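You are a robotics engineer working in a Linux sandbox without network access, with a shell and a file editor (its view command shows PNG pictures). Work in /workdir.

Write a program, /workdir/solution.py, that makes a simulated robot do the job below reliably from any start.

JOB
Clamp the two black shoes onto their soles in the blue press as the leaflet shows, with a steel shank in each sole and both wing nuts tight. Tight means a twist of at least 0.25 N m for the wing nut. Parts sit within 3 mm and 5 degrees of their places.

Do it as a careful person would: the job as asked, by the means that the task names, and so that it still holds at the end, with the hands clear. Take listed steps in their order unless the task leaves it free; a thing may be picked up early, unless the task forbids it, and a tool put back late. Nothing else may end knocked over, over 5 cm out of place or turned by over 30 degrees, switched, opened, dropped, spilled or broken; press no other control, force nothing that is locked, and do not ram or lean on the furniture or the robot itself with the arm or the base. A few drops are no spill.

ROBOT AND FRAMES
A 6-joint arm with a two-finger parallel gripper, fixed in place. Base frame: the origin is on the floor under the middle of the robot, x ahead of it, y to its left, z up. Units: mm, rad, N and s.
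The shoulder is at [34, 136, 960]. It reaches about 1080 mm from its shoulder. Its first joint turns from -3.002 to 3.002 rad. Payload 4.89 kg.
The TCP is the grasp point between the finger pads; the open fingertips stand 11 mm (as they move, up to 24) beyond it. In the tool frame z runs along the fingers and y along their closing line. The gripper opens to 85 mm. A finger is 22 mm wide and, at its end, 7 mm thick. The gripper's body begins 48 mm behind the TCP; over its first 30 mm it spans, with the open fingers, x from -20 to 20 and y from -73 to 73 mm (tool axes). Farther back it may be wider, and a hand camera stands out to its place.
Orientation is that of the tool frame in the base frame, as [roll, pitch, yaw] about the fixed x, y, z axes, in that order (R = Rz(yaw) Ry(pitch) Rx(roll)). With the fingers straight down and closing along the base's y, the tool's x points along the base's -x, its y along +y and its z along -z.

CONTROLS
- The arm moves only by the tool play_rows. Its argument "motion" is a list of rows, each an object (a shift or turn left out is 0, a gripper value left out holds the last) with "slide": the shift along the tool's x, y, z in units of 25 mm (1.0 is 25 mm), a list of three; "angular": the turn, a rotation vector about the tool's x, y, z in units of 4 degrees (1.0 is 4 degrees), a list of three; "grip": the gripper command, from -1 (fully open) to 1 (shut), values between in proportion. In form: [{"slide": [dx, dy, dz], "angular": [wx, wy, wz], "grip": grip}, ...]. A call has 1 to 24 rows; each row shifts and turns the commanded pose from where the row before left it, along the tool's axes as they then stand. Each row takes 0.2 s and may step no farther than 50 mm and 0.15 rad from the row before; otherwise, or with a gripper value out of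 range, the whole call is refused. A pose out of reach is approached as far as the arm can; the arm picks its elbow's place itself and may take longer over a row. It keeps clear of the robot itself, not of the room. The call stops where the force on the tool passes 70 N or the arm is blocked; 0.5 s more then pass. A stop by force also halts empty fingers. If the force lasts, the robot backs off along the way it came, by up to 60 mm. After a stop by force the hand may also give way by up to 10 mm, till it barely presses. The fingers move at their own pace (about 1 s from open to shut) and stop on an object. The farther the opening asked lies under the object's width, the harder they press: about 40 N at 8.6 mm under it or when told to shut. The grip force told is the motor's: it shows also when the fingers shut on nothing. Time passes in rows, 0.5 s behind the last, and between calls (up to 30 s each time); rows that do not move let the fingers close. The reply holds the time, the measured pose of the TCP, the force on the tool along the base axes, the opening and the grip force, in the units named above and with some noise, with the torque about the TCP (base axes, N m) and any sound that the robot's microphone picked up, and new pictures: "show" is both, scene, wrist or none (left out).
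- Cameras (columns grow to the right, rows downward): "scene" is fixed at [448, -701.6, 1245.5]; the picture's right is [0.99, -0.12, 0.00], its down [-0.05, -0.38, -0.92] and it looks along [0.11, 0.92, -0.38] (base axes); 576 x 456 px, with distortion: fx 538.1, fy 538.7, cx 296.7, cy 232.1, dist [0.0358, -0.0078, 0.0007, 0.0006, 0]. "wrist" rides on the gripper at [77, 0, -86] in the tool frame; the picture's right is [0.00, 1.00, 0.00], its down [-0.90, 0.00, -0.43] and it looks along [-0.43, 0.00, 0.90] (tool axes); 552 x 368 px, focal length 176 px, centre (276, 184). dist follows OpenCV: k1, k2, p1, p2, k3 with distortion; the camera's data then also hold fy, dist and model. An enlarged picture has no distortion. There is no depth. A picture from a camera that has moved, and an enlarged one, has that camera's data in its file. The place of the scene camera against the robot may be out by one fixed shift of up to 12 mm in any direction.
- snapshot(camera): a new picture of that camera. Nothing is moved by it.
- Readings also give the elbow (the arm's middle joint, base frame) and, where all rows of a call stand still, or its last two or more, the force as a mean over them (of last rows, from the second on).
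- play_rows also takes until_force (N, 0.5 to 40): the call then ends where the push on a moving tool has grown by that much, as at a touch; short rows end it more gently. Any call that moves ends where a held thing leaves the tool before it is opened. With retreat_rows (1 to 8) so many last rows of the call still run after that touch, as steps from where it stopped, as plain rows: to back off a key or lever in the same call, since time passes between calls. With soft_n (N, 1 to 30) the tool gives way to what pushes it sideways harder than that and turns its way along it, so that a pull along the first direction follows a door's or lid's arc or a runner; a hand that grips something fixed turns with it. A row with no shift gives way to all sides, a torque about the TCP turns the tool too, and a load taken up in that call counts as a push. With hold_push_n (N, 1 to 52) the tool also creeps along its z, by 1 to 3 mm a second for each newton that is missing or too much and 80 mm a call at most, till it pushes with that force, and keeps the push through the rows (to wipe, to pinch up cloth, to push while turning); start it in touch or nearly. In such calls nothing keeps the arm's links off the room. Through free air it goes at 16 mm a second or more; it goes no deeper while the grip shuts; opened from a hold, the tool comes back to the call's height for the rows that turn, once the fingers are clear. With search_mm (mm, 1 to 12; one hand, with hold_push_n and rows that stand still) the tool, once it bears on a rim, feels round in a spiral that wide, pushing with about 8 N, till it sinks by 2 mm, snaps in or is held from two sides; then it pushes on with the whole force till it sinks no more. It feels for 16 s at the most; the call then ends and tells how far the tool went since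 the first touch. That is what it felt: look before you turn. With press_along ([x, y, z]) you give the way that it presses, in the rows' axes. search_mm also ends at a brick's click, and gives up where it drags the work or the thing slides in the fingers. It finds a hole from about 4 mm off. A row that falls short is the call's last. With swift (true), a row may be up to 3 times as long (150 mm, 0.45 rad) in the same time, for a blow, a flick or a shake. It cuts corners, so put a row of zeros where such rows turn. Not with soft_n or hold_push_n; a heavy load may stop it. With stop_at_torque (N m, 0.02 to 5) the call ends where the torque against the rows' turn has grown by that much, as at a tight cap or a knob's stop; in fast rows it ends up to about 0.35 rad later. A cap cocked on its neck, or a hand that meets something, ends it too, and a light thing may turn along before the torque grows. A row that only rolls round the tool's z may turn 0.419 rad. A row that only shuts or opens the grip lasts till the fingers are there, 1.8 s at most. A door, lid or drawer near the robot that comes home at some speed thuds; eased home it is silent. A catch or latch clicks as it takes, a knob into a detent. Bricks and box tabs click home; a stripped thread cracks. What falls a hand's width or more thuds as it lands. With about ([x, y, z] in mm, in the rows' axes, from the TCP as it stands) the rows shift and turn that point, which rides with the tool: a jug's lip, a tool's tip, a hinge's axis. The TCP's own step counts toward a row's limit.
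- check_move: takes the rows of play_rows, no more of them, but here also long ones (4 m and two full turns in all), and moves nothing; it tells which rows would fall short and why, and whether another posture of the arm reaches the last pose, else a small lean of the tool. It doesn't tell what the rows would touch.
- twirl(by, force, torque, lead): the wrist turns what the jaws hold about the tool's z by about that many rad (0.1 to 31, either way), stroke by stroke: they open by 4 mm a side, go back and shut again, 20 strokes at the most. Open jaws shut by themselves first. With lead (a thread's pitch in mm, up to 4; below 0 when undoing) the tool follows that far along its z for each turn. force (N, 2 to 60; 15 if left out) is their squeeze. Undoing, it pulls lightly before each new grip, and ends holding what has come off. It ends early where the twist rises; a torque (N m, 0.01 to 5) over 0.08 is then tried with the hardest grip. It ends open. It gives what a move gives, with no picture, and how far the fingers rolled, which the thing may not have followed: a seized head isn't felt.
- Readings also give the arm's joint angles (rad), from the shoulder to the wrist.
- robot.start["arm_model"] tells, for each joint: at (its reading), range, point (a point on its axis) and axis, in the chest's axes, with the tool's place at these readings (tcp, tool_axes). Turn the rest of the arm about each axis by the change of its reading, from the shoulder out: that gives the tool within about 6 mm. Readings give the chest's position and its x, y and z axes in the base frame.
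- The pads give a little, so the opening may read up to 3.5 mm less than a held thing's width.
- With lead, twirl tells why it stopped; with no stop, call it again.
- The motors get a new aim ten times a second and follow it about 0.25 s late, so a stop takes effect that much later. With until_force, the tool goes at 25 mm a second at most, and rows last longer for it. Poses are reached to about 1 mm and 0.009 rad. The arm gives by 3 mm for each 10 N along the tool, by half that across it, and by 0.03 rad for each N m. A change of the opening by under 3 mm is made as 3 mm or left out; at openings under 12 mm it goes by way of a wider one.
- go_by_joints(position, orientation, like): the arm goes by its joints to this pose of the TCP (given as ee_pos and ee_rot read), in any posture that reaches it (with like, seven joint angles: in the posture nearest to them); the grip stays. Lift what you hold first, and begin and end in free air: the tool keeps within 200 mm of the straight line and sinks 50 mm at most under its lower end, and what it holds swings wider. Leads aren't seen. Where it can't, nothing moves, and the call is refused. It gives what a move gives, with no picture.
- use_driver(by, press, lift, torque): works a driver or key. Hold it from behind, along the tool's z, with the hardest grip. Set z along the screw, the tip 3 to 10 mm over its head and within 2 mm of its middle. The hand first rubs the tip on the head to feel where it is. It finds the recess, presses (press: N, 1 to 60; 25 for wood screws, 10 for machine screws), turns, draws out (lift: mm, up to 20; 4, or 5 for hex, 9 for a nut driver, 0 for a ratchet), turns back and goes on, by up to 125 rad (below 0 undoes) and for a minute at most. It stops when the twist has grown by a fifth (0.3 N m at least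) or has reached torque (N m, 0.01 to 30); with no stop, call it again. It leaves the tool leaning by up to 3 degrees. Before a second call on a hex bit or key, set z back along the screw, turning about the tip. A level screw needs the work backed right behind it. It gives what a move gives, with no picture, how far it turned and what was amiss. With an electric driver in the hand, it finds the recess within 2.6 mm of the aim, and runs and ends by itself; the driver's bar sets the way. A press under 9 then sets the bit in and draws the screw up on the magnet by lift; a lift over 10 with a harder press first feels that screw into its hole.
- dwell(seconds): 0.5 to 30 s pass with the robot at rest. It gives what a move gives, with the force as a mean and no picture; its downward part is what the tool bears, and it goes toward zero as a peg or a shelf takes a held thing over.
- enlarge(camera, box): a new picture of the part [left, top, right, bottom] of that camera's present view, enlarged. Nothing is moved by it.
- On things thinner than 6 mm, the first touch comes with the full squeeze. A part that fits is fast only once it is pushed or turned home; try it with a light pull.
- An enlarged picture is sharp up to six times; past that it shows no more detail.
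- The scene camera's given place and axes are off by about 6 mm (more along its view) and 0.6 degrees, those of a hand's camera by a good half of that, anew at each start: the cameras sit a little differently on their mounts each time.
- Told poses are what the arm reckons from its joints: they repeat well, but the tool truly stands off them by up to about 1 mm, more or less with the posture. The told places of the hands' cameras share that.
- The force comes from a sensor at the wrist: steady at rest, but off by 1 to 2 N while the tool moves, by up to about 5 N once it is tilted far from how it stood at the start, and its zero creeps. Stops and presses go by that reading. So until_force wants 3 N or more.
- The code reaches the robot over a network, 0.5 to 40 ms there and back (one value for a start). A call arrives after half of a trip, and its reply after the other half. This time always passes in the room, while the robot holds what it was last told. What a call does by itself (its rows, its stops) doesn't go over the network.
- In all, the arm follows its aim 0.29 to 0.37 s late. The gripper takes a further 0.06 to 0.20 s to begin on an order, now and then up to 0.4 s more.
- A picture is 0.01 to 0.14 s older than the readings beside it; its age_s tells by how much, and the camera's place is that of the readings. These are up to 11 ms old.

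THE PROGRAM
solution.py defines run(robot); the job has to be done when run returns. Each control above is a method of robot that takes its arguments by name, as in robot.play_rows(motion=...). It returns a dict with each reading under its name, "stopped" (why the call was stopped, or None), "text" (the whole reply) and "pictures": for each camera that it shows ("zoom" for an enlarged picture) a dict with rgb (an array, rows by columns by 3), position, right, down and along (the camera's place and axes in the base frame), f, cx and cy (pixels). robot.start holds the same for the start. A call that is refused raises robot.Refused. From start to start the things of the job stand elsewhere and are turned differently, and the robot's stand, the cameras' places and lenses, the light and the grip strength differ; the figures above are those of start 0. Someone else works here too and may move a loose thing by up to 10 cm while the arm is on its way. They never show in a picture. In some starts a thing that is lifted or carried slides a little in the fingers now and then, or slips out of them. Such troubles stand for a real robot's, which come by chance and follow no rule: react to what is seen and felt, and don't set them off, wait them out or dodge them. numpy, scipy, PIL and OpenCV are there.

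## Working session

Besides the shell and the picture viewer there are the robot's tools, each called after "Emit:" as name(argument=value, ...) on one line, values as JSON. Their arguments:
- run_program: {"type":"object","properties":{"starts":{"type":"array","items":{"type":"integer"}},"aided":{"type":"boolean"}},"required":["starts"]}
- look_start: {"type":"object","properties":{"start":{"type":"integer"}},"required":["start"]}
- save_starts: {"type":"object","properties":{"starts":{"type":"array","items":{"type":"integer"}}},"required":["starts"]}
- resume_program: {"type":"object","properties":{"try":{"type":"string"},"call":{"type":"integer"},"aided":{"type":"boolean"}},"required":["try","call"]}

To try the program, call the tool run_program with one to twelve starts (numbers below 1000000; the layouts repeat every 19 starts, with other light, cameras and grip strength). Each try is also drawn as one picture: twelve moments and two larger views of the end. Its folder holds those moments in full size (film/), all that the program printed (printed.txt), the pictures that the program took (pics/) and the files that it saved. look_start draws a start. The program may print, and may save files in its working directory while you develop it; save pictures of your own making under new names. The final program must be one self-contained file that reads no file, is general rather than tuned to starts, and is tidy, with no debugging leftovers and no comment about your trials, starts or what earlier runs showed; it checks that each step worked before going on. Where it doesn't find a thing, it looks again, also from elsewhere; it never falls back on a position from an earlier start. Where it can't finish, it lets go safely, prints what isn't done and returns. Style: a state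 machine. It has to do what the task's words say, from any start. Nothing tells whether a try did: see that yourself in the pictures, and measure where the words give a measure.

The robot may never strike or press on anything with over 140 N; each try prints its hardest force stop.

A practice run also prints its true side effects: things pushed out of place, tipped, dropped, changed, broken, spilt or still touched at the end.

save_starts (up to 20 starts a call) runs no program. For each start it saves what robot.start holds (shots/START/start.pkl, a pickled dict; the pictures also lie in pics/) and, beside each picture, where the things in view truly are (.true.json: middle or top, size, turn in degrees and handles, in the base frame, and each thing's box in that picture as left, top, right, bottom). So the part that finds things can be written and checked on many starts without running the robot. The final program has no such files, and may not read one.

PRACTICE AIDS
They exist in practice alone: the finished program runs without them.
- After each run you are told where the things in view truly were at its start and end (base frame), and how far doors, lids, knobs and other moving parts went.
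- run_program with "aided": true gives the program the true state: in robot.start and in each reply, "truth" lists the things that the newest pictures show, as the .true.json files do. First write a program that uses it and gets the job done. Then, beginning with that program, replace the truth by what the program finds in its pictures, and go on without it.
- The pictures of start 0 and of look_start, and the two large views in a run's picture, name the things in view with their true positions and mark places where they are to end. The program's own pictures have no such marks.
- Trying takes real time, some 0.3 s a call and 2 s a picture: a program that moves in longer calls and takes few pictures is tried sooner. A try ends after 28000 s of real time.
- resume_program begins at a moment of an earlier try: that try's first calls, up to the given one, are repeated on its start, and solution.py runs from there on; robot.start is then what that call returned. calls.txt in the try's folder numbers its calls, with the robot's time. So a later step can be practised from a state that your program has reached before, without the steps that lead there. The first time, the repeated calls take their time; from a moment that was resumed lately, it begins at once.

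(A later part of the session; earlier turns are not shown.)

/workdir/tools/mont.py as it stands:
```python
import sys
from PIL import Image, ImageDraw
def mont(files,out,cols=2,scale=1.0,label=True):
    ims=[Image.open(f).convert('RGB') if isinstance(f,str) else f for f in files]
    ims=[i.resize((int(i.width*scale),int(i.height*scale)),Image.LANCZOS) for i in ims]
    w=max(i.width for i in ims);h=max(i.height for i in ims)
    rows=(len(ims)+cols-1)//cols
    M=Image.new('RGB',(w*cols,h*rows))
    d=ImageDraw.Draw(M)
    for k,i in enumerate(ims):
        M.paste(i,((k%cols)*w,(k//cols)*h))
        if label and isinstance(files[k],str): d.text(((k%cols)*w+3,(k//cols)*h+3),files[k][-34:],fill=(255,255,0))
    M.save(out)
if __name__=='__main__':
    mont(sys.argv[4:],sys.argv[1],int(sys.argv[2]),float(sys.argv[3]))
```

```bash
cd /workdir && cat src/d_parts.py; cat tools/hook.py; cat tools/lg.sh tools/tr.sh tools/mk.sh
```

```text
# ---------------------------------------------------------------- the things

BENCH_HEIGHT = 740.0
BENCH_FRONT, BENCH_BACK, BENCH_SIDE = -165.0, 335.0, 562.0
PLATE_TOP, PAD_TOP, COLLAR_TOP, STUD_TOP = 16.0, 22.1, 119.4, 154.0
STUD_X, STUD_Y, SOLE_Y = -19.8, 116.15, 50.0
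SOLE_FLOOR, SOLE_RIM, SOLE_WAIST, GUIDE_HEIGHT = 6.0, 11.7, 59.6, 11.0
RECESS = np.array([-30.4, 3.4, 3.0])
LAST_HOLE = np.array([-72.0, 0.0, 75.0])
SADDLE_PIN_X, SADDLE_BAR_Z = -70.0, 15.2
SADDLE_BAR, SADDLE_LEG = np.array([0, 0, 23.1]), np.array([75.75, 0, -2])
REST_TOP = 51.5
# A wing nut's hub is held best at this angle to its wings, and is this wide there.
HUB_FLAT, HUB_WIDTH, THREAD_PITCH = 22.5, 18.7, 1.5
UPRIGHT = turn(EX, 90)

# Colours as log(red / green) and log(green / blue), against the footprints on the press.
GUM, BRASS, RED = (0.33, 0.55), (0.22, 0.8), (0.81, 0.01)
DARK_WOOD, PALE_WOOD, GREY = (0.25, 0.34), (0.1, 0.23), (-0.03, -0.08)

# The left sole and shoe; the right ones are their mirror images.
SOLE_OUTLINE = np.array([
    [113.2, 16.5], [108.0, 24.2], [92.0, 30.8], [75.9, 35.8], [56.0, 39.8], [39.0, 41.8],
    [25.1, 40.5], [9.0, 37.8], [-10.0, 33.2], [-30.0, 31.7], [-61.8, 29.1], [-81.1, 29.9],
    [-93.8, 27.7], [-102.1, 24.8], [-109.4, 18.7], [-112.7, 11.1], [-112.7, -11.2],
    [-109.4, -18.7], [-102.0, -24.8], [-93.9, -27.6], [-82.1, -29.8], [-66.0, -29.4],
    [-30.0, -25.6], [-17.0, -25.1], [-8.0, -26.7], [10.2, -33.6], [26.1, -39.3], [39.1, -42.7],
    [56.0, -42.9], [74.0, -41.5], [92.9, -37.7], [102.1, -35.0], [111.2, -29.2], [113.2, -24.7]])
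GUIDE_PINS = np.array([[-110.0, 22.5], [-110.0, -22.5], [102.5, 30.5], [105.5, -36.5]])
# The x and height of each cross-section, and how far its profile is the toe's rather than the heel's.
SHOE_SECTIONS = np.array([
    [-109.6, 27.4, 0], [-104, 51.1, 0], [-96, 72.4, -0.1], [-82, 75, 0], [-58, 75, -0.05], [-28, 75, 0],
    [-10, 69.9, 0.1], [10, 56.9, 0.35], [25, 47.9, 0.55], [39, 39.2, 1.1], [70, 30.5, 1.05],
    [92, 29.2, 1.1], [103, 24.7, 1.2], [109.7, 20.6, 1.05]])
# A share of the height, and the shares of the width there at the heel and at the toe.
SHOE_PROFILE = np.array([[0, 0.98, 0.99], [0.1, 1, 1], [0.35, 0.92, 0.97], [0.55, 0.8, 0.93], [0.75, 0.62, 0.77],
                         [0.9, 0.4, 0.6], [0.975, 0.255, 0.28], [1, 0, 0]])
SHOE_TOPLINE = np.array([
    [-105.6, -4.0, 37.6], [-101.5, -10.7, 47.9], [-94.4, -15.0, 53.2], [-80.4, -18.3, 51.9],
    [-56.1, -19.2, 44.2], [-22.0, -16.4, 41.0], [-11.4, -16.6, 42.5], [9.4, -22.0, 38.9],
    [23.4, -21.0, 41.6], [30.2, -15.1, 41.8], [32.1, -0.4, 41.6], [30.3, 15.2, 41.9],
    [23.2, 22.8, 41.3], [7.9, 26.6, 39.0], [-10.6, 23.9, 42.1], [-29.3, 23.5, 41.1],
    [-55.7, 19.9, 44.6], [-83.4, 17.7, 52.1], [-94.4, 15.0, 53.2], [-101.5, 10.7, 47.9],
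    [-105.6, 4.0, 37.6]])


def sided(outline, side):
    """The outline of a left thing for side 1, its mirror image for side -1."""
    mirrored = np.array(outline, float)[::side]
    mirrored[:, 1] *= side
    return mirrored


def press_shape():
    shape = Shape(4).box(-123.6, 123.6, -135.9, 135.9, 0, PLATE_TOP - 0.8)
    shape.box(-122, 122, -101.9, 101.9, PLATE_TOP, PAD_TOP - 0.4)
    for side in (1, -1):
        shape.ring(sided(SOLE_OUTLINE + [0, SOLE_Y], side), PAD_TOP, wall=0)
        for x, y in sided(GUIDE_PINS + [0, SOLE_Y], side):
            shape.fill(circle(4.3, x, y, 6), PAD_TOP - 2, PAD_TOP + GUIDE_HEIGHT)
        for x in (-108.4, 108.4):
            shape.ring(circle(5.2, x, side * 121, 12), PLATE_TOP + 1.5, wall=0)
        for radius, z0, z1 in ((8.7, PLATE_TOP, 26.2), (4.9, 26.2, STUD_TOP - 1), (10.5, 109.4, COLLAR_TOP)):
            shape.prism(circle(radius, STUD_X, side * STUD_Y, 16), z0, z1)
    return shape


def sole_shape(side):
    outline = inset(sided(SOLE_OUTLINE, side), -0.6) - [0.25, 0]
    shape = Shape(3, hiding=False).ring(outline, SOLE_RIM).ring(outline, 0, -EZ)
    shape.ring(inset(outline, 1.3), SOLE_RIM, wall=0)
    shape.spacing = 1.5
    shape.ring(sided(rectangle(-38.9, 38.9, -7.2, 7.2) + RECESS[:2], side), SOLE_FLOOR + 0.5, wall=0)
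    for half in (outline[outline[:, 0] < 0], outline[outline[:, 0] > -12]):
        shape.fill(half[ConvexHull(half).vertices], 0, SOLE_FLOOR)
    return shape.painted(np.c_[0.85 * outline, np.full(len(outline), SOLE_FLOOR)], GUM)


def shoe_shape(side):
    outline = inset(SOLE_OUTLINE, 3.3) - [0.25, 0]
    up, heel, toe = np.r_[SHOE_PROFILE, SHOE_PROFILE[-2::-1] * [1, -1, -1]].T
    arches = []
    for x, height, blend in SHOE_SECTIONS:
        left = np.interp(x, *outline[outline[:, 1] > 0][::-1].T)
        right = np.interp(x, *outline[outline[:, 1] < 0].T)
        across = (left + right + (left - right) * (heel + blend * (toe - heel))) / 2
        arches.append(sided(np.c_[x * np.where(up > 0, 1, 0.993), across, height * up], side))
    shape = Shape(4).loft(np.array(arches))
    shape.spacing = 2
    topline = sided(SHOE_TOPLINE, side)
    for a, b in zip(topline, np.roll(topline, -1, axis=0)):
        face = unit(np.cross(b - a, EZ)) + 2 * EZ
        shape.edge(a, b, face, face)
    for radius in (4, 5.2):
        shape.ring(circle(radius, *LAST_HOLE[:2]), LAST_HOLE[2], wall=0)
    return shape.painted(np.linspace([-90, 0, 50], [100, 0, 15], 20), GREY, PALE_WOOD)


def shank_shape():
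    corner = np.array([[38.3, 2.3], [37.1, 5.2], [34.2, 6.38]])
    half = np.r_[corner, (corner * [-1, 1])[::-1]]
    outline = np.r_[half, -half]
    shape = Shape(2).ring(outline, 2.2).ring(outline, 0, -EZ, wall=0).fill(outline, 0, 2.2)
    return shape.painted(np.linspace([-34, -3, 2], [34, 3, 2], 20), GREY)


def saddle_shape():
    shape = Shape(3).box(-83.8, 83.8, -11.9, 11.9, SADDLE_BAR_Z, 31)
    shape.prism(np.array([[67.7, -28], [83.8, -30.8], [83.8, SADDLE_BAR_Z], [67.7, SADDLE_BAR_Z]]),
                -11.9, 11.9, UPRIGHT)
    shape.prism(circle(3.5, SADDLE_PIN_X, 0, 8), -1, SADDLE_BAR_Z)
    skin = np.r_[np.linspace([-78, 0, 23], [76, 0, 23], 16), np.linspace([76, 0, 10], [76, 0, -22], 8)]
    return shape.painted(skin, DARK_WOOD)


def beam_shape():
    shape = Shape(3).box(-131.1, 131.1, -14, 14, -9, 9)
    for x, z in itertools.product((-STUD_Y, STUD_Y), (-9, 9)):
        shape.ring(circle(5.8, x), z, np.sign(z) * EZ, wall=0)
    return shape.painted(np.linspace([-105, -8, 0], [105, 8, 0], 20), RED)


def washer_shape():
    shape = Shape(1.5).prism(circle(14, corners=32), 0, 2).ring(circle(5.4), 2, wall=0)
    return shape.painted(np.c_[circle(10), np.full(24, 2)], GREY)


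def nut_shape():
    shape = Shape(1.5).prism(circle(10.47), 0, 11.2).ring(circle(5.25), 11.2, wall=0)
    shape.ring(circle(5.25), 0, -EZ, wall=0)
    wing = np.array([[9.8, 2.6], [18.8, 5.5], [22.6, 18.2], [21.7, 21.3], [12.8, 21.3], [9.7, 11.4]])
    for yaw in (0, 180):
        shape.prism(wing, -2.05, 2.05, turn(EZ, yaw) @ UPRIGHT)
    return shape.painted(np.c_[circle(7.8), np.full(24, 10)], BRASS)


def board_shape():
    shape = Shape(4).box(-110, 110, -28, 28, 0, 6)
    shape.prism(circle(3.9, 83.2, 0, 8), 6, 15).prism(circle(3.9, 18, 0, 8), 6, 24)
    return shape.painted(np.c_[circle(1) * [100, 24], np.full(24, 6)], GREY)


def rest_shape():
    shape = Shape(4).box(-80, 92, -20, 20, 0, 5)
    shape.box(-52, -40, -16.3, 16.3, 5, REST_TOP).box(40, 52, -16.3, 16.3, 5, REST_TOP)
    return shape.painted(np.c_[circle(1) * [80, 16] + [6, 0], np.full(24, 5)], PALE_WOOD)


def room_shape():
    """The walls, the leaflet on its stand, and the fixture on the right of the work place."""
    shape = Shape(500).box(BENCH_BACK, 900, -2000, 900, -700, 1500).box(-2000, 900, BENCH_SIDE, 900, -700, 1500)
    shape.spacing = 15
    shape.prism(np.array([[131, 0], [325, 0], [262, 270], [250, 270]]), -213, 213, UPRIGHT)
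    return shape.box(-125, 110, -900, -563, 0, 10).box(-95, 110, -900, -580, 10, 105)


@functools.cache
def fingers_shape(opening):
    tip, inner = fingertip(opening), opening / 2
    knuckle = 62 + 12 * opening / FULL_OPENING
    shape = Shape(5)
    across = turn(EZ, 90) @ UPRIGHT
    for pose in (across, turn(EZ, 180) @ across):
        shape.prism(np.array([[0, 0], [0, -38], [14, -38], [13, -24], [7.3, 0]]) + [inner, tip], -11, 11, pose)
        shape.prism(np.array([[2, -38], [2, -52], [32, -58], [32, -47], [14, -35]]) + [inner, tip], -14, 14, pose)
        shape.prism(np.array([[inner + 2, tip - 39], [min(inner, 7), -85], [knuckle, -92], [knuckle, -58],
                              [inner + 31, tip - 47]]), -19.5, 19.5, pose)
    return shape.box(-20, 20, -14, 14, -75, -53).prism(circle(37.5, corners=12), -100, -70)


def palm_shape():
    shape = Shape(12).prism(circle(42, corners=12), -140, -70).prism(circle(45, corners=12), -290, -140)
    return shape.box(-64, -40, -25, 25, -140, -80).box(40, 102, -22, 22, -128, -88)


def finger_edges():
    """The outlines of the open finger pads as the hand's camera sees them, in the tool frame."""
    shape = Shape(1)
    for side in (1, -1):
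        for a, b in (([-10.4, 42.6, -12], [-10.4, 42.6, 8]), ([-8, 42.6, 10.65], [7, 42.6, 10.65]),
                     ([9, 44, 10.65], [9, 48.5, 10.65])):
            shape.edge(*sided([a, b], side), EZ, EZ)
    return shape.edges


PRESS, ROOM, PALM = press_shape(), room_shape(), palm_shape()
WRIST = Shape(20).prism(circle(50, corners=8), -50, 50)


# ---- development hooks
import pickle,time,os,traceback,sys
np.set_printoptions(precision=1,suppress=True,linewidth=200)
_f=open('log.txt','w');_t0=time.process_time();_V=[];_F=[];_W=[None];_depth=[0];_truth=[None];_calls=[0]
import builtins
def L(*a): builtins.print(f'{_calls[0]:3d}',*a,file=_f,flush=True)
def p6(T): return None if T is None else ' '.join(f'{x:.1f}' for x in np.r_[T[:3,3],Rotation.from_matrix(T[:3,:3]).as_euler('xyz',degrees=True)])
def tp6(T): return p6(T@turn(EY,180))
_KEY={'sole':'gum','shoe':'black','saddle':'press saddle'}
def terr(shape,T):
    k=[k for k in ON_BENCH if k.shape is shape]
    if not _truth[0] or not k or T is None: return ''
    k=k[0];F=_W[0].arm.frame;c=apply(T,shape.bounds.mean(0))
    tr=[(c-apply(inv(F),t['centre']),wrap(yaw_of(F@T)-t['yaw'],k.period or 1e-3),t['tilt']) for t in _truth[0] if _KEY.get(k.name,k.name) in t['name'] and 'tilt' in t]
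    if not tr: return ''
    e=min(tr,key=lambda e:np.linalg.norm(e[0]));return f'| err {e[0]} {e[1]:.1f} tilt {e[2]}'
_seen={}
def _changes(truth):
    w=_W[0];F=inv(w.arm.frame)
    for t in truth:
        if 'centre' not in t: continue
        old=_seen.setdefault(t['name'],[]);c=np.array(t['centre'],float)
        if any(np.linalg.norm(c-o)<3 for o in old): continue
        old.append(c)
        if _calls[0]>36 and not (w.held and _KEY.get(w.held.name,w.held.name) in t['name']): L('  NEWPOS',t['name'],apply(F,c),round(wrap(t.get('yaw',0)+yaw_of(F))),t.get('tilt'))
class Spy:
    def __init__(s,r): s.r=r;s.start=r.start;s.Refused=r.Refused
    def __getattr__(s,n):
        def call(**k):
            r=getattr(s.r,n)(**k);_calls[0]+=1
            if r.get('truth'):
                _truth[0]=r['truth'];_changes(r['truth'])
            m=k.get('motion',[])
            if 'ee_pos' in r and _W[0] and (r['stopped'] or len(k)>1 or n!='play_rows' or (m and list(m[0])==['grip'])):
                a=_W[0].arm;old=a.reading;a.reading=r
                L('  ',n[:4],{x:y for x,y in k.items() if x!='motion'} or '',tp6(a.pose),'w',r['width'],'ff',r['finger_force'],'F',a.force,'M',np.round(a.torque,2).tolist(),(r['stopped'] or '').replace('the force on the tool changed by','dF')[:90],
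                  *[l for l in r['text'].split('\n') if l.split(':')[0] not in s.start and not l.startswith(('mean force','stopped','joints allow'))])
                a.reading=old
            return r
        return call
def _wrap(c,n,after):
    f=getattr(c,n)
    def g(*a,**k):
        _depth[0]+=1
        try: r=f(*a,**k)
        finally: _depth[0]-=1
        if _depth[0]==0: after(n,r,*a,**k)
        return r
    setattr(c,n,g)
def _fit(n,r,shape,name,views):
    ids=[getattr(v,'id',-1) for v in views]
    if r[0] is not None: _F.append((name,[k.shape for k in ON_BENCH].index(shape) if name!='press' else -1,r[0],ids))
    if n!='fit' and (n!='polish' or r[1]<.6): L(f'  #{len(_F)-1}',n,name,'v',ids[-1:],p6(r[0]),f's={r[1]:.2f}',terr(shape,r[0]))
for _n in ('fit','polish','settle'): _wrap(Kind,_n,lambda n,r,k,pose,views,*a,**kw:_fit(n,r,k.shape,k.name,views))
_wrap(Kind,'search',lambda n,r,k,views,*a,**kw:_fit(n,r,k.shape,k.name,views))
_look=Worker.look
def _l(w,*a,**k):
    v=_look(w,*a,**k);v.id=len(_V)
    _V.append(dict(png=cv2.imencode('.png',v.rgb.astype(np.uint8))[1],f=v.focal,c=v.centre+.5,pose=v.pose,white=v.white,tool=w.arm.pose,w=w.arm.opening,things=[t.pose for t in w.things],truth=_truth[0],frame=w.arm.frame,mount=w.mount,call=_calls[0],in_hand=w.in_hand));return v
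Worker.look=_l
_mh=Worker.has_slid
def _m(w,*a,**k):
    th=w.held;_depth[0]+=1
    try: r=_mh(w,*a,**k)
    finally: _depth[0]-=1
    class v: id=len(_V)-1
    d=w.debug
    _fit(('SLID ' if r else 'held ')+f'{d[1]:.2f} {d[2]:.1f} ['+p6(d[3])+']',(w.arm.pose@w.in_hand,d[0]),th.shape,th.kind.name,[v]);return r
Worker.has_slid=_m
_tk=Worker.take
def _t(w,thing,grasp,*a,**k):
    L('TAKE',thing.kind.name,p6(thing.pose),'tool',tp6(thing.pose@grasp.pose),'w',grasp.width,f'cpu {time.process_time()-_t0:.0f}');return _tk(w,thing,grasp,*a,**k)
Worker.take=_t
_wi=Worker.__init__
def _i(w,r): _wi(w,r);_W[0]=w
Worker.__init__=_i
_ri=Retry.__init__
def _r(s,*a): L('RETRY',*a);_ri(s,*a)
Retry.__init__=_r
for _s in State:
    if hasattr(Job,_s.name.lower()):
        def _g(j,f=getattr(Job,_s.name.lower()),n=_s.name):
            L('==',n,f'cpu {time.process_time()-_t0:.0f}',(p6(j.errand.goal)+' tool '+tp6(j.errand.goal@j.errand.grasp.pose)) if n=='PLACE' else '');return f(j)
        setattr(Job,_s.name.lower(),_g)
_print=print;_P=[]
def print(*a): L('PRINT',*a);_P.append(' '.join(map(str,a)))
_run=run
def run(robot):
    try: _run(Spy(robot))
    except Exception: L(traceback.format_exc());print(traceback.format_exc()[-100:])
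    L(f'cpu {time.process_time()-_t0:.0f}');_print(len(_P),_P[-1][:100])
    pickle.dump((_V,_F),open('views.pkl','wb'))
# lg.sh RUN [from to]  : overview, or all lines of these calls
f=$(ls -d /workdir/runs/$1* | head -1)/log.txt
if [ -z "$2" ]; then grep -E "TAKE|RETRY|SLID|NEWPOS|Error|PRINT (the|Not|Done)" $f | grep -vE "NEWPOS.*(flap|last|rest|board|leaflet)" | sed -E 's/ tool .*//; s/TAKE ([a-z ]+) (-?[0-9]+)\.[0-9] (-?[0-9]+)\.[0-9] (-?[0-9]+).*/TAKE \1 \2 \3 \4/; s/ v \[.*s=/ s=/; s/; the commanded.*//' | cut -c1-120 | tr -s ' ' | tr '\n' ';'; echo
else awk -v a=$2 -v b=$3 '$1>=a && $1<=b' $f | sed -E "s/\{'until_force': ([0-9]+)\}/uf\1/; s/stopped in row ([0-9]+): dF.*/STOP\1/; s/-0\.0\b/0/g" | tr -s ' ' | cut -c1-${4:-150}; fi
# tr.sh RUNNUMBER : the troubles of each start
for d in /workdir/runs/$1*; do echo -n "${d##*start}: "; grep -E "RETRY|Error|PRINT (the|Not|Done)|thud|crack" $d/log.txt | sed -E 's/ RETRY//; s/ PRINT//; s/; the commanded.*//; s/ the / /g' | cut -c1-75 | tr -s ' ' | awk '{k=$0; sub(/^ ?[0-9]+/,"",k); if(k!=p) printf "%s;",$0; else printf "+"; p=k}'; echo; done
cd /workdir; cat src/*.py $1 tools/hook.py > solution.py; cd /tmp && python3 - <<'E'
import ast,builtins,pickle
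src=open('/workdir/solution.py').read();G={};exec(src,G)
import symtable
def walk(t):
    for s in t.get_symbols():
        if s.is_global() and s.is_referenced() and s.get_name() not in G and not hasattr(builtins,s.get_name()) and t.get_name()!='top': print('UNDEFINED',s.get_name(),t.get_name())
    for c in t.get_children(): walk(c)
walk(symtable.symtable(src,'s','exec'))
class R:
    start=pickle.load(open('/workdir/shots/0/start.pkl','rb'));Refused=KeyError
    def play_rows(s,**k): raise SystemExit('smoke ok')
G['run'](R())
E
```

```bash
cd /workdir && bash tools/lg.sh 026_start95 270 330 170; echo; bash tools/lg.sh 026_start101 250 300 170
```

```text
270 play 38.5 81.4 185.2 -0.2 0 0.0 w 84.7 ff 0.0 F [0. 0.5 1.2] M [-0.08, -0.01, 0.01] 
272 #79 settle shoe v [62] -0.5 -49.2 28.4 0.0 0 0.3 s=0.67 | err [-1. -0.3 -0.8] 0.2 tilt 0
272 == CHOOSE cpu 81 
272 == CHOOSE cpu 81 
272 == FETCH cpu 83 
272 TAKE saddle 98.0 483.9 13.5 89.4 -0.1 168.2 tool 22.2 491.4 36.9 0.1 -14.6 78.2 w 16.1 cpu 83
275 #81 settle saddle v [63] 97.9 483.3 12.6 90.0 0.0 167.8 s=0.63 | err [-1.3 -1.3 -0. ] -0.2 tilt 90
276 play 17.8 474.0 104.0 0.2 -14.5 78.2 w 25.3 ff 0.1 F [0.6 0.4 0.7] M [-0.11, 0.09, 0.03] 
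277 play uf10 20.9 485.8 60.3 0 -14.0 77.9 w 25.3 ff 0.1 F [0.3 1. 1.2] M [-0.18, 0.05, 0.02] 
279 #82 settle saddle v [64] 98.3 485.0 11.0 90.0 0 167.9 s=0.64 | err [-0.9 0.4 -1.6] -0.1 tilt 90
280 play uf6 22.8 493.1 34.1 0 -14.0 77.9 w 25.3 ff 0.1 F [0.1 0.5 0.7] M [-0.09, 0.01, 0.01] 
282 #83 settle saddle v [65] 98.3 485.0 11.1 90.0 0 167.9 s=0.62 | err [-0.9 0.3 -1.6] -0.1 tilt 90
283 play 22.8 493.1 34.2 0 -14.0 77.9 w 16.0 ff 26.2 F [0.1 0.6 0.7] M [-0.08, 0.01, 0.01] 
286 #84 held 0.55 3.0 [-2.4 -0.3 0.2 0.4 2.2 0.9] saddle v [66] 98.3 485.3 41.0 90.0 -0.1 168.1 s=0.49 | err [-0.8 0.7 -1.6] 0.1 tilt 90
286 == PLACE cpu 84 28.6 -457.5 49.6 45.2 0 4.4 tool 102.5 -429.7 60.6 0.1 -58.8 -85.7
286 RETRY no clear way
286 PRINT PLACE: no clear way
286 == RECOVER cpu 92 
289 play uf10 22.5 493.1 34.7 0.1 -14.0 77.9 w 16.0 ff 25.5 F [0.2 1.3 0.4] M [-0.22, 0.09, 0.01] 
290 play 22.5 493.1 34.7 0.1 -14.0 77.9 w 25.3 ff 0.0 F [0.2 1.3 0.5] M [-0.19, 0.08, 0.02] 
292 == CHECK cpu 92 
296 play 99.9 358.4 129.3 0.1 0 0.2 w 85.1 ff 0.0 F [-0.1 1. 1.3] M [-0.15, -0.01, 0.01] 
298 #86 settle saddle v [68] 98.1 485.1 11.1 90.0 0 167.9 s=0.67 | err [-1.1 0.4 -1.6] -0.1 tilt 90
298 == CHOOSE cpu 93 
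298 == FETCH cpu 95 
298 TAKE saddle 98.1 485.1 11.1 90.0 0 167.9 tool 21.1 487.3 34.5 0.0 -14.0 77.9 w 16.1 cpu 95
301 #88 settle saddle v [69] 97.9 484.8 11.0 90.0 0.0 167.8 s=0.64 | err [-1.2 0.2 -1.6] -0.2 tilt 90
302 play 17.5 470.5 102.1 -0.1 -13.8 77.9 w 24.3 ff 0.0 F [0.3 0.5 0.7] M [-0.11, 0.04, 0] 
303 play uf10 20.0 480.9 58.4 -0.1 -13.8 77.9 w 24.3 ff 0.0 F [-0.3 0.8 0.5] M [-0.13, -0.06, 0] 
305 #89 settle saddle v [70] 98.0 484.8 10.9 90.0 0.0 167.8 s=0.61 | err [-1.2 0.2 -1.7] -0.3 tilt 90
306 play uf6 20.8 487.5 34.1 -0.1 -13.8 77.9 w 24.3 ff 0.0 F [-0.2 0.9 0.4] M [-0.13, -0.04, -0.01] 
308 #90 settle saddle v [71] 98.1 484.8 11.1 90.0 0 167.8 s=0.59 | err [-1.1 0.1 -1.6] -0.2 tilt 90
309 play 20.9 487.4 34.2 -0.1 -13.8 77.9 w 16.0 ff 25.7 F [0. 0.7 0.6] M [-0.13, 0.07, 0.01] 
312 #91 SLID 0.57 3.3 [-2.6 -0.2 -0.2 0.3 2.4 0.9] saddle v [72] 98.3 486.4 41.4 92.4 0.2 167.2 s=0.47 | err [-0.1 1. -1.3] -0.9 tilt 90
312 == PLACE cpu 97 28.6 -457.5 49.6 45.2 0 4.4 tool 102.1 -425.5 56.4 0.1 -58.8 -85.7
312 RETRY no clear way
312 PRINT PLACE: no clear way
312 == RECOVER cpu 105 
315 play uf10 21.8 487.9 34.2 -0.1 -13.8 77.9 w 16.0 ff 25.5 F [0.4 0.7 0.6] M [-0.12, 0.09, 0.02] 
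316 play 21.7 487.8 34.2 -0.1 -13.8 77.9 w 25.3 ff 0.0 F [0.4 0.7 1.2] M [-0.13, 0.05, 0.02] 
318 == CHECK cpu 105 
322 play 100.4 359.6 129.5 0.1 -0.1 -0.1 w 84.7 ff 0.0 F [-0.2 0.2 1.5] M [-0.04, 0, -0.01] 
324 #93 settle saddle v [74] 98.6 485.3 10.9 90.0 0.0 167.9 s=0.67 | err [-1.3 -0. -1.8] -0.1 tilt 90
324 == CHOOSE cpu 106 
324 == FETCH cpu 108 
324 TAKE saddle 98.6 485.3 10.9 90.0 0.0 167.9 tool 21.6 487.6 34.3 0 -14.0 77.9 w 16.1 cpu 108
327 #95 settle saddle v [75] 98.5 485.1 11.0 90.0 0.0 167.8 s=0.66 | err [-1.3 -0.3 -1.7] -0.2 tilt 90
328 play 18.6 470.7 102.1 -0.1 -14.2 77.9 w 25.3 ff 0.2 F [0.6 0.8 0.3] M [-0.11, 0.06, 0.02] 
329 play uf10 20.5 481.7 58.7 -0.1 -14.2 77.9 w 25.3 ff 0.1 F [-0.1 0.4 0.8] M [-0.08, -0.02, 0] 

251 #72 settle shoe v [57] 0.1 -49.7 28.7 0 0.0 0.6 s=0.70 | err [0.3 0.4 0.1] -0.4 tilt 0
251 == CHOOSE cpu 74 
251 == CHOOSE cpu 74 
251 == FETCH cpu 76 
251 TAKE saddle 32.5 493.5 15.5 97.4 -0.4 178.2 tool -43.6 479.1 41.7 0.4 -6.6 88.2 w 16.1 cpu 76
254 #74 settle saddle v [58] 32.9 494.2 14.5 95.9 0.5 177.8 s=0.71 | err [ 0.2 0.9 -2.6] -0.2 tilt 99
255 play -43.4 470.5 110.9 0.3 -6.7 88.2 w 24.4 ff 0.0 F [ 0.3 -0.9 -0.7] M [0.14, 0.08, 0.02] 
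256 play uf10 -43.6 475.8 64.3 -0.4 -7.9 87.8 w 24.4 ff 0.1 F [ 0.5 -0.1 0.3] M [-0.02, 0.05, 0.03] 
258 #75 settle saddle v [59] 32.8 493.9 15.1 96.1 0.1 178.0 s=0.66 | err [ 0.2 0.5 -2. ] 0.0 tilt 99
259 play uf6 -43.6 479.5 40.1 -0.4 -7.9 87.8 w 24.4 ff 0.2 F [ 0.1 -0.4 0.1] M [0.08, 0.01, 0.01] 
261 #76 settle saddle v [60] 32.8 494.0 16.5 99.2 0.2 178.1 s=0.62 | err [ 0.1 0.6 -0.6] 0.1 tilt 99
262 play -43.6 479.3 40.1 -0.4 -7.9 87.8 w 16.0 ff 42.3 F [ 0.1 -0.4 0.1] M [0.06, -0.01, 0.01] 
265 #77 held 0.65 2.5 [-2.0 0.1 -0.3 0.2 2.1 0.6] saddle v [61] 32.9 493.7 46.2 99.2 0.2 178.0 s=0.59 | err [0.2 0.4 0. ] 0 tilt 99
265 == PLACE cpu 77 35.0 -441.2 49.6 45.2 -0.1 0 tool 110.8 -410.7 52.3 0.1 -58.8 -90.1
265 RETRY no clear way
265 PRINT PLACE: no clear way
265 == RECOVER cpu 87 
268 play uf10 -44.1 479.4 40.2 -0.4 -7.9 87.8 w 16.0 ff 43.1 F [-0.2 -0.6 1.3] M [0.06, -0.01, 0.01] 
269 play -44.3 479.2 39.2 -0.4 -7.9 87.8 w 25.2 ff 0.0 F [ 0.3 -0.5 0.2] M [0.06, 0.06, 0.01] 
271 == CHECK cpu 87 
275 play 67.9 363.8 129.7 -0.1 -0.1 0.0 w 85.2 ff 0.1 F [ 0.3 -0.2 -0.7] M [0.04, 0.06, 0.01] 
277 #79 settle saddle v [63] 32.1 493.4 15.5 97.1 0.0 177.6 s=0.71 | err [ 0.2 0.7 -1.7] -0.3 tilt 99
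277 == CHOOSE cpu 88 
277 == FETCH cpu 90 
277 TAKE saddle 32.1 493.4 15.5 97.1 0.0 177.6 tool -44.3 479.7 41.1 0 -6.9 87.6 w 16.1 cpu 90
280 #81 settle saddle v [64] 32.5 493.7 14.5 96.3 0.5 177.3 s=0.70 | err [ 0.6 1. -2.6] -0.6 tilt 99
281 play -44.4 471.0 110.3 -0.1 -6.8 87.5 w 24.4 ff 0.1 F [-0. -1.4 -0.4] M [0.23, 0.01, 0.0] 
282 play uf10 -43.9 477.0 63.5 -0.5 -7.5 87.6 w 24.4 ff 0.0 F [ 0.2 -0.4 0. ] M [0.06, 0.01, 0.0] 
284 #82 settle saddle v [65] 32.4 493.3 15.1 96.3 0.2 177.5 s=0.65 | err [ 0.4 0.7 -2.1] -0.4 tilt 99
285 play uf6 -44.2 479.6 39.4 -0.1 -7.8 87.6 w 24.4 ff 0.1 F [ 0.6 -0.6 -0.2] M [0.08, 0.08, 0.02] 
287 #83 settle saddle v [66] 32.3 493.4 16.7 99.6 0.3 177.8 s=0.62 | err [ 0.4 0.7 -0.4] -0.2 tilt 99
288 play -44.1 479.5 39.5 -0.1 -7.8 87.6 w 16.0 ff 42.8 F [ 0.8 -0.6 -0.2] M [0.09, 0.06, 0.02] 
291 #84 held 0.65 2.3 [-2.2 0.1 0 0.1 1.6 0.6] saddle v [67] 32.6 493.2 46.5 99.7 0.3 177.8 s=0.59 | err [-0.1 -0.1 0.3] -0.2 tilt 99
291 == PLACE cpu 91 35.0 -441.2 49.6 45.2 -0.1 0 tool 110.8 -410.7 52.3 0.1 -58.8 -90.1
291 RETRY no clear way
291 PRINT PLACE: no clear way
291 == RECOVER cpu 100 
294 play uf10 -44.2 480.2 39.6 -0.2 -7.8 87.6 w 16.0 ff 43.2 F [ 0.3 -0.1 -0.6] M [0.06, -0.01, 0.0] 
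295 play -44.1 479.9 38.6 -0.2 -7.8 87.6 w 25.2 ff 0.0 F [ 0.3 -0.8 -0.6] M [0.16, 0.07, 0.02] 
297 == CHECK cpu 100 
```

```bash
cd /workdir && cat tools/dev.py tools/pl.py tools/ed.py; bash tools/lg.sh 026_start98; bash tools/lg.sh 026_start97
```

```text
import glob,pickle,json,sys,time
from PIL import Image
sys.path.insert(0,'/workdir/tools')
from mont import mont
for f in sorted(glob.glob('/workdir/src/*.py')): exec(compile(open(f).read(),f,'exec'))
np.set_printoptions(precision=2,suppress=True,linewidth=200)
def p6(T): return np.r_[T[:3,3],Rotation.from_matrix(T[:3,:3]).as_euler('xyz',degrees=True)]
def loadpics(d):
    out=[]
    for f in sorted(glob.glob(d+'/pics/*zoom.png')):
        p=json.load(open(f[:-3]+'json'));p['rgb']=np.array(Image.open(f).convert('RGB'));out.append(p)
    return out
def overlay(view,items,scale=1.5,crop=True,size=None,gamma=.75,others=()):
    P=[view.project(apply(T,view.edges_of(S,T,others)[0][:,0])) for S,T in items]
    P=np.concatenate(P) if P else np.zeros((0,2))
    lo,hi=np.zeros(2),view.size.astype(float)
    if crop and len(P): lo=np.maximum(P.min(0)-15,0);hi=np.minimum(P.max(0)+15,view.size)
    if size: scale=min(size[0]/(hi-lo)[0],size[1]/(hi-lo)[1])
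    M=np.array([[scale,0,-lo[0]*scale],[0,scale,-lo[1]*scale]])
    im=cv2.warpAffine((255*(view.rgb/255)**gamma).astype(np.uint8),M,tuple(((hi-lo)*scale).astype(int)),flags=cv2.INTER_CUBIC)
    for p in (P-lo)*scale: cv2.circle(im,tuple(np.round(p*4).astype(int)),3,(0,255,0),-1,cv2.LINE_AA,2)
    return im
def show(ims,cols=1,out='/workdir/v/a.png'): mont([Image.fromarray(i) for i in ims],out,cols)
def gridview(view,T,xr,yr,z,s,grid=10,axes=(0,1,2)):
    xs=np.arange(xr[0],xr[1],1/s);ys=np.arange(yr[1],yr[0],-1/s)
    X,Y=np.meshgrid(xs,ys);P=np.zeros(X.shape+(3,));P[...,axes[0]]=X;P[...,axes[1]]=Y;P[...,axes[2]]=z
    im=np.clip(sample(view.rgb,view.project(apply(T,P)),cv2.INTER_CUBIC),0,255)
    if not grid: return im
    im=(255*(im/255.)**.75).astype(np.uint8)
    for x in range(int(np.ceil(xr[0]/grid))*grid,xr[1],grid):
        for y in range(int(np.ceil(yr[0]/grid))*grid,yr[1],grid):
            c=(int(round((x-xr[0])*s)),int(round((yr[1]-y)*s)));cv2.circle(im,c,1 if x and y else 2,(0,255,255),-1)
        if x%(2*grid)==0: cv2.putText(im,str(x),(int((x-xr[0])*s)-8,10),0,.35,(255,0,0))
    for y in range(int(np.ceil(yr[0]/grid))*grid,yr[1],grid):
        cv2.putText(im,str(y),(0,int((yr[1]-y)*s)+3),0,.35,(255,0,0))
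    return im
def fitshape(build,x0,sig,views,reach=(3,2,1,1),kin=0.3,others=()):
    """build(x)->list of polylines/edges array (N,4,3) of fixed N + Shape for visibility"""
    x0=np.array(x0,float);n=len(x0);x=np.r_[x0,np.zeros(3*len(views))];x0=x.copy();sig=np.r_[np.broadcast_to(sig,n),[kin]*3*len(views)]
    for r in reach:
      for it in range(3):
        global along
        old=along;counts=[]
        def rec(a,b,s):
            p=old(a,b,s);counts.append(len(p));return p
        along=rec;S=build(x[:n]);var=[]
        for k in range(n):
            itc=iter(counts)
            def rep(a,b,s):
                c=next(itc);return a+(b-a)*((np.arange(c)+.5)/c)[:,None]
            along=rep;xx=x[:n].copy();xx[k]+=1e-3*sig[k];var.append(build(xx).points)
        along=old
        A=[];B=[];W=[]
        for i,v in enumerate(views):
            e,_=v.edges_of(S,np.eye(4),others)
            if len(e)<3: continue
            key={p.tobytes():j for j,p in enumerate(S.points)};idx=[key[p.tobytes()] for p in e[:,0]]
            px,nr=v.trace(e,inv(v.pose));sc=v.focal/np.linalg.norm(e[:,0].mean(0)-v.eye);w=max(.8,r*sc/2)
            o,s,cr=v.crossings(px,nr,2.5*w);ww=cr*np.sqrt(s)*np.exp(-.5*(o/w)**2);j=ww.argmax(1);o=o[np.arange(len(j)),j];ww=ww.max(1);ww=ww/(ww+.3)
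            J=np.zeros((len(e),len(x)))
            for k in range(n): J[:,k]=1e3*((v.project(var[k][idx])-px)*nr).sum(1)
            for k in range(3): J[:,n+3*i+k]=((v.project(e[:,0]+np.eye(3)[k]*kin)-px)*nr).sum(1)
            A.append(J);B.append(o);W.append(ww)
        A,B,W=map(np.concatenate,(A,B,W))
        st=np.linalg.solve((A.T*W)@A+np.eye(len(x))*2,A.T@(W*B)-2*(x-x0)/sig)*sig
        x+=st
        for i,v in enumerate(views): v.pose[:3,3]-=st[n+3*i:n+3*i+3]
    print('rms px',np.sqrt((W*B*B).sum()/W.sum()),'w',W.mean(),'kin',np.abs(x[n:]).max())
    return x[:n]
def getv(*names):
    V=pickle.load(open('/workdir/views.pkl','rb'));return [View(V[n][0],inv(V[n][1])@told_pose(V[n][0])@V[n][2]) for n in names]
def logs():
    out={}
    for f in glob.glob('/workdir/runs/00[89]_*/log.pkl')+glob.glob('/workdir/runs/010_*/log.pkl'): out[int(f.split('start')[1].split('/')[0])]=f
    return dict(sorted(out.items()))
def load(d):
    d=glob.glob(f'/workdir/runs/{d}*')[0] if not d.startswith('runs') else d
    return pickle.load(open(d+'/views.pkl','rb'))
def mkview(v): return View(dict(rgb=cv2.imdecode(v['png'],1),f=v['f'],cx=v['c'][0],cy=v['c'][1]),v['pose'].copy(),v['white'],[(fingers_shape(round(v['w'])),v['tool'])])
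def planner_at(run,vi):
    V,F=load(run);v=V[vi];d=glob.glob(f'/workdir/runs/{run}*')[0]
    class R: start=pickle.load(open(f'/workdir/shots/{int(d.split("start")[1])%19}/start.pkl','rb'))
    j=Job(R);a=j.arm;a.frame=v['frame'];a.aim=v['tool'];T=a.frame@a.aim
    a.reading=dict(R.start,ee_pos=T[:3,3],ee_rot=Rotation.from_matrix(T[:3,:3]).as_euler('xyz'),width=v['w'])
    q=a.kinematics.solve(T)
    if q is not None: a.reading['joint angles']=q
    for t,p in zip(j.things,v['things']): t.pose=p
    j.worker.mount=v['mount']
    return j
# pl.py : plans the first saddle errand for all surveyed layouts, with soles, shanks and shoes put away
exec(open('/workdir/tools/dev.py').read())
from multiprocessing import Pool
D=pickle.load(open('/workdir/survey.pkl','rb'))
def one(s):
    class R: start=pickle.load(open(f'/workdir/shots/{s}/start.pkl','rb'))
    j=Job(R);a=j.arm;a.frame=D[s]['frame']
    for t,p in zip(j.things,pickle.load(open(f'/workdir/v/poses{s}.pkl','rb'))): t.pose=p
    out=[];t0=time.time()
    for step in STEPS:
        tg=j.target_of(*step);sp=[t for t in j.loose() if t.kind is step[0]]
        if not sp: out.append('none');continue
        t=min(sp,key=lambda t:apart(t.pose,tg.poses[0])[0])
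        for n in range(5):
            old=t.pose
            try: e=j.plan(t,tg)
            except Retry: out.append(f'FAIL {t.name} {p6(old).round()}');t.pose=tg.poses[0];break
            if e.target is not tg or e.grasp.cost>12:
                q=lambda T:'%d,%d,%d'%tuple(p6(T@turn(EY,180))[3:].round())
                tip=apply(e.grasp.pose,[0,0,18])
                out.append(f"{e.thing.name[:4]}{'' if e.target is tg else 'ROLL' if e.target.opening else 'PARK'} x{tip[0]:.0f} {q(e.thing.pose@e.grasp.pose)}>{e.goal[1,3]:.0f} {q(e.goal@e.grasp.pose)}")
            e.thing.pose=e.outcome
            if e.target is tg: break
        j.placed[step]=t
    return f'{s} {time.time()-t0:.0f}s '+' | '.join(out)
print('\n'.join(Pool(2).map(one,list(map(int,sys.argv[1:])) or range(19))))
import glob
def sub(f,a,b,n=1):
    f=glob.glob(f'/workdir/src/{f}_*.py')[0] if len(f)==1 else f
    s=open(f).read();assert a in s,(f,a);open(f,'w').write(s.replace(a,b,n))
def between(f,a,b,new):
    f=glob.glob(f'/workdir/src/{f}_*.py')[0] if len(f)==1 else f
    s=open(f).read();i=s.index(a);j=s.index(b,i+1) if b else len(s);open(f,'w').write(s[:i]+new+s[j:])
 34 TAKE wing nut 69 255 6; 70 TAKE sole 79 262 1; 87 #31 SLID 0.74 0.9 [0.1 0.0 0.6 -0.4 0.0 0.1] sole s=0.65 | err [-0.6 0.7 -1.1] 1.2 tilt 0;106 TAKE sole 65 -256 -0;120 #39 SLID 0.77 0.7 [-0.4 -0.0 0.2 -0.1 0.3 -0.0] sole s=0.68 | err [-1.2 -0.4 -0.5] -1.1 tilt 0;145 TAKE shank -103 -238 18;183 TAKE shank -99 390 18;216 TAKE shoe 88 371 0;250 TAKE shoe 65 -363 0;282 TAKE saddle 8 507 11;296 RETRY no clear way;308 TAKE saddle 8 508 11;322 RETRY no clear way;334 TAKE saddle 8 508 11;348 RETRY no clear way;360 TAKE saddle 8 508 11;391 RETRY the arm stopped: stopped in row 2: the arm was blocked;395 RETRY no clear way;398 RETRY no clear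 way;401 RETRY no clear way;404 RETRY no clear way;407 RETRY no clear way;410 RETRY no clear way;413 RETRY no clear way;416 RETRY no clear way;418 PRINT Not done: the left saddle is not in place;
 34 TAKE wing nut 38 255 5; 45 NEWPOS left gum cup sole [ 61.9 256.1 5.5] 0 0; 73 TAKE sole 64 258 0; 87 #30 SLID 0.84 0.7 [-0.6 -0.1 0.3 -0.5 0.0 0.3] sole s=0.74 | err [-1.3 0.4 0.1] 0.3 tilt 0;106 TAKE sole 64 -257 0;120 #39 SLID 0.83 0.9 [-0.7 0.1 0.5 0.5 0.1 -0.1] sole s=0.72 | err [-0.6 0. 0.3] -0.4 tilt 0;139 TAKE shank -112 -222 18;183 TAKE shank -108 383 17;216 TAKE shoe 70 363 -0;248 TAKE shoe 58 -360 0;285 TAKE saddle 0 469 11;299 RETRY no clear way;311 TAKE saddle 1 468 12;325 RETRY no clear way;337 TAKE saddle 0 469 11;380 TAKE saddle 25 -455 36;386 RETRY the saddle lies otherwise than expected;392 TAKE saddle 9 -453 36;399 RETRY the saddle lies otherwise than expected;406 TAKE saddle 9 -453 37;441 TAKE saddle -77 -505 11;477 TAKE saddle 34 -444 45;513 TAKE beam -5 175 9;551 TAKE washer -112 299 18;586 TAKE washer -114 -306 19;618 TAKE wing nut -0 -179 1;661 NEWPOS wing nut [-19.5 115.4 157.5] 113 0;681 NEWPOS wing nut [-19.5 115.4 154.5] 113 0;701 NEWPOS wing nut [-19.5 115.4 151.5] 113 0;710 TAKE wing nut -110 -429 0;751 NEWPOS wing nut [ -19.4 -116.6 157.5] -66 0;771 NEWPOS wing nut [ -19.4 -116.6 154.5] -66 0;791 NEWPOS wing nut [ -19.4 -116.6 151.5] -67 0;826 PRINT the right wing nut bears 0.58 N m;850 PRINT the left wing nut bears 0.51 N m;870 PRINT the right wing nut bears 0.61 N m;872 PRINT Done.;
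```

```bash
cd /workdir && bash tools/lg.sh 026_start98 370 398 170; echo; bash tools/lg.sh 026_start97 349 410 150 | grep -v "play [-0-9]"
```

```text
370 #104 settle saddle v [83] 8.9 508.3 11.4 90.0 0.0 165.0 s=0.58 | err [-0.8 -0.4 -1.3] -0.1 tilt 90
371 play -68.6 510.5 37.8 0.0 -9.5 74.9 w 15.9 ff 41.0 F [-0.7 -0.3 0.8] M [0.01, -0.17, 0.03] 
374 #105 held 0.56 3.0 [-2.7 -0.1 -0.2 0.4 2.5 0.9] saddle v [84] 9.0 508.8 41.1 90.0 0 165.2 s=0.52 | err [-0.7 0.2 -1.6] 0.1 tilt 90
374 == PLACE cpu 125 27.0 -440.5 49.5 45.0 -0.1 0.0 tool 102.8 -409.9 52.0 0.1 -59.0 -90.1
378 #106 held 0.51 3.3 [-4.5 -0.4 2.0 0.9 2.0 1.6] saddle v [85] 27.6 -441.1 82.8 44.8 -0.2 0.3 s=0.44 | err [-0.4 -1.1 0.1] 0.3 tilt 45
379 play uf10 103.4 -409.6 65.4 0.7 -54.8 -90.4 w 15.9 ff 41.0 F [ 0.4 -0.1 -1.5] M [-0.09, 0.05, -0.26] 
383 #107 held 0.50 1.3 [-0.7 0.0 0.9 0.5 -0.6 0.6] saddle v [86] 27.0 -440.6 55.4 44.9 -0.3 0.1 s=0.43 | err [-0.9 -0.5 -0.3] 0.1 tilt 45
384 play uf7 102.6 -408.9 55.0 -0.1 -55.2 -89.8 w 15.9 ff 41.0 F [ 0.4 -1.3 3.1] M [-0.35, 0.4, -0.24] 
385 play 102.7 -408.7 55.1 -0.1 -55.2 -89.8 w 26.1 ff 0.1 F [ 0.7 -0.9 -1.3] M [-0.11, 0.08, -0.26] 
386 play 102.7 -408.7 55.1 -0.1 -55.2 -89.8 w 37.2 ff 0.0 F [ 0.7 -0.8 -1.4] M [-0.09, 0.09, -0.29] 
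387 NEWPOS right saddle rest [ 27.3 -447.9 26.7] 1 0
387 play 102.7 -408.7 55.1 -0.1 -55.2 -89.8 w 48.0 ff 0.0 F [ 0.9 -0.8 -1.4] M [-0.09, 0.09, -0.28] 
388 NEWPOS right saddle rest [ 23. -447.9 26.7] 2 0
388 play 102.7 -408.7 55.1 -0.1 -55.2 -89.8 w 59.1 ff 0.0 F [ 0.8 -0.8 -1.4] M [-0.12, 0.11, -0.3] 
389 play 102.7 -408.7 55.1 -0.1 -55.2 -89.8 w 69.9 ff 0.0 F [ 0.7 -0.8 -1.4] M [-0.12, 0.11, -0.3] 
391 play 112.2 -398.9 68.5 0.5 -54.8 -90.6 w 69.9 ff 0.1 F [ 0.7 -0.7 -1.6] M [-0.16, 0.11, -0.3] stopped in row 2: the arm was blocked; the commanded pose is now the mea
391 RETRY the arm stopped: stopped in row 2: the arm was blocked; the commanded pose is now the measured one
391 PRINT PLACE: the arm stopped: stopped in row 2: the arm was blocked; the commanded 
391 == RECOVER cpu 127 
393 play 112.5 -370.0 90.0 0.5 -54.8 -90.6 w 69.9 ff 0.1 F [ 0.9 -0.6 -1.9] M [-0.18, 0.12, -0.32] stopped in row 7: the arm was blocked; the commanded pose is now the me
393 == CHECK cpu 127 
395 RETRY no clear way
395 PRINT CHECK: no clear way
395 == RECOVER cpu 128 
396 == CHECK cpu 128 
398 RETRY no clear way
398 PRINT CHECK: no clear way
398 == RECOVER cpu 128 

351 #100 held 0.59 0.6 [-0.1 0 0.7 0.0 -1.1 -0.1] saddle v [80] 0.5 468.8 41.3 88.7 0 -175.0 s=0.57 | err [-1.3 0. -1.2] 0.0 tilt 90
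351 == PLACE cpu 114 26.7 -440.6 49.9 45.1 0 0.0 tool 102.4 -425.3 66.6 0.0 -37.9 -90.0
355 #101 held 0.64 0.3 [0.1 0 -0.3 -0.2 0.0 -0.1] saddle v [81] 25.3 -440.5 84.4 45.0 0.1 -0.1 s=0.63 | err [ 0.2 0.5 -1. ] -0.1 tilt 46
356 play uf10 101.8 -425.1 77.1 -0.1 -38.1 -89.9 w 16.0 ff 27.6 F [-0.2 -1.1 -1.5] M [0.06, -0.01, 0.06] 
366 #102 held 0.68 1.1 [0.2 0.0 -0.8 0.2 1.5 -0.1] saddle v [82] 26.8 -440.4 55.9 45.2 0.0 -0.1 s=0.68 | err [ 0.2 0.7 -0.5] -0.1 tilt 47
367 play uf7 102.4 -425.3 66.5 -0.2 -38.2 -89.9 w 16.0 ff 27.3 F [-0.6 -0.8 4. ] M [-0.1, 0.13, 0.06] 
369 NEWPOS right saddle rest [ 25.9 -448.9 26.5] 1 0
370 NEWPOS right saddle rest [ 21.6 -448.9 26.5] 2 0
372 NEWPOS right saddle rest [ 15.3 -448.2 26.5] 3 0
374 == CHECK cpu 119 
380 #103 polish saddle v [84] 25.8 -455.3 36.5 0.2 0.0 -5.3 s=0.40 | err [16.2 -1.4 -0.9] -0.3 tilt 0
380 #104 settle saddle v [84] 25.8 -455.4 36.5 0.0 0.0 -5.3 s=0.40 | err [16.2 -1.5 -0.9] -0.3 tilt 0
380 == CHOOSE cpu 119 
380 == FETCH cpu 119 
380 TAKE saddle 25.8 -455.4 36.5 0.0 0.0 -5.3 tool 39.7 -456.7 76.9 0.0 0.0 -5.3 w 23.8 cpu 119
383 #105 polish saddle v [85] 28.6 -459.4 32.6 -0.6 0.0 -5.4 s=0.48 | err [19. -5.6 -4.8] -0.4 tilt 0
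383 #106 polish saddle v [85] 13.9 -461.3 29.8 2.4 -1.0 173.7 s=0.58 | err [ 4.3 -7.4 -7.6] 178.7 tilt 0
383 #107 settle saddle v [85] 13.6 -461.1 30.0 2.3 -0.8 173.9 s=0.62 | err [ 4.1 -7.2 -7.4] 178.9 tilt 0
386 #109 settle saddle v [86] 9.7 -453.5 36.1 0.0 0 174.7 s=0.89 | err [ 0.1 0.4 -1.3] 179.7 tilt 0
386 RETRY the saddle lies otherwise than expected
386 PRINT FETCH: the saddle lies otherwise than expected
386 == RECOVER cpu 120 
387 == CHECK cpu 120 
392 #111 settle saddle v [88] 9.0 -453.4 36.9 0 0 174.7 s=0.66 | err [-0.6 0.4 -0.5] 179.7 tilt 0
392 == CHOOSE cpu 121 
392 == FETCH cpu 121 
392 TAKE saddle 9.0 -453.4 36.9 0 0 174.7 tool 1.3 -452.7 79.3 0 -15.0 174.7 w 23.8 cpu 121
395 #112 polish saddle v [89] 9.3 -456.3 34.3 0.9 1.9 176.4 s=0.57 | err [-0.3 -2.5 -3.1] -178.7 tilt 0
395 #114 settle saddle v [89] 9.2 -455.8 34.7 -0.6 -1.7 -3.8 s=0.81 | err [-0.4 -1.9 -2.7] 1.2 tilt 0
399 #116 settle saddle v [90] 9.6 -453.5 36.7 0.0 0 -5.2 s=0.73 | err [ 0. 0.4 -0.7] -0.2 tilt 0
399 RETRY the saddle lies otherwise than expected
399 PRINT FETCH: the saddle lies otherwise than expected
399 == RECOVER cpu 122 
400 == CHECK cpu 122 
406 #118 settle saddle v [92] 9.6 -453.5 37.0 0.0 0 -5.2 s=0.68 | err [-0. 0.3 -0.4] -0.2 tilt 0
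406 == CHOOSE cpu 123 
406 == FETCH cpu 123 
406 TAKE saddle 9.6 -453.5 37.0 0.0 0 -5.2 tool 23.5 -454.8 77.3 0.0 0 -5.2 w 23.8 cpu 123
409 #120 polish saddle v [93] 12.6 -458.2 31.9 0.8 -0.1 174.7 s=0.58 | err [ 3. -4.4 -5.5] 179.7 tilt 0
409 #121 settle saddle v [93] 9.2 -455.7 34.4 -0.7 -2.1 -3.5 s=0.81 | err [-0.4 -1.8 -3. ] 1.5 tilt 0
```

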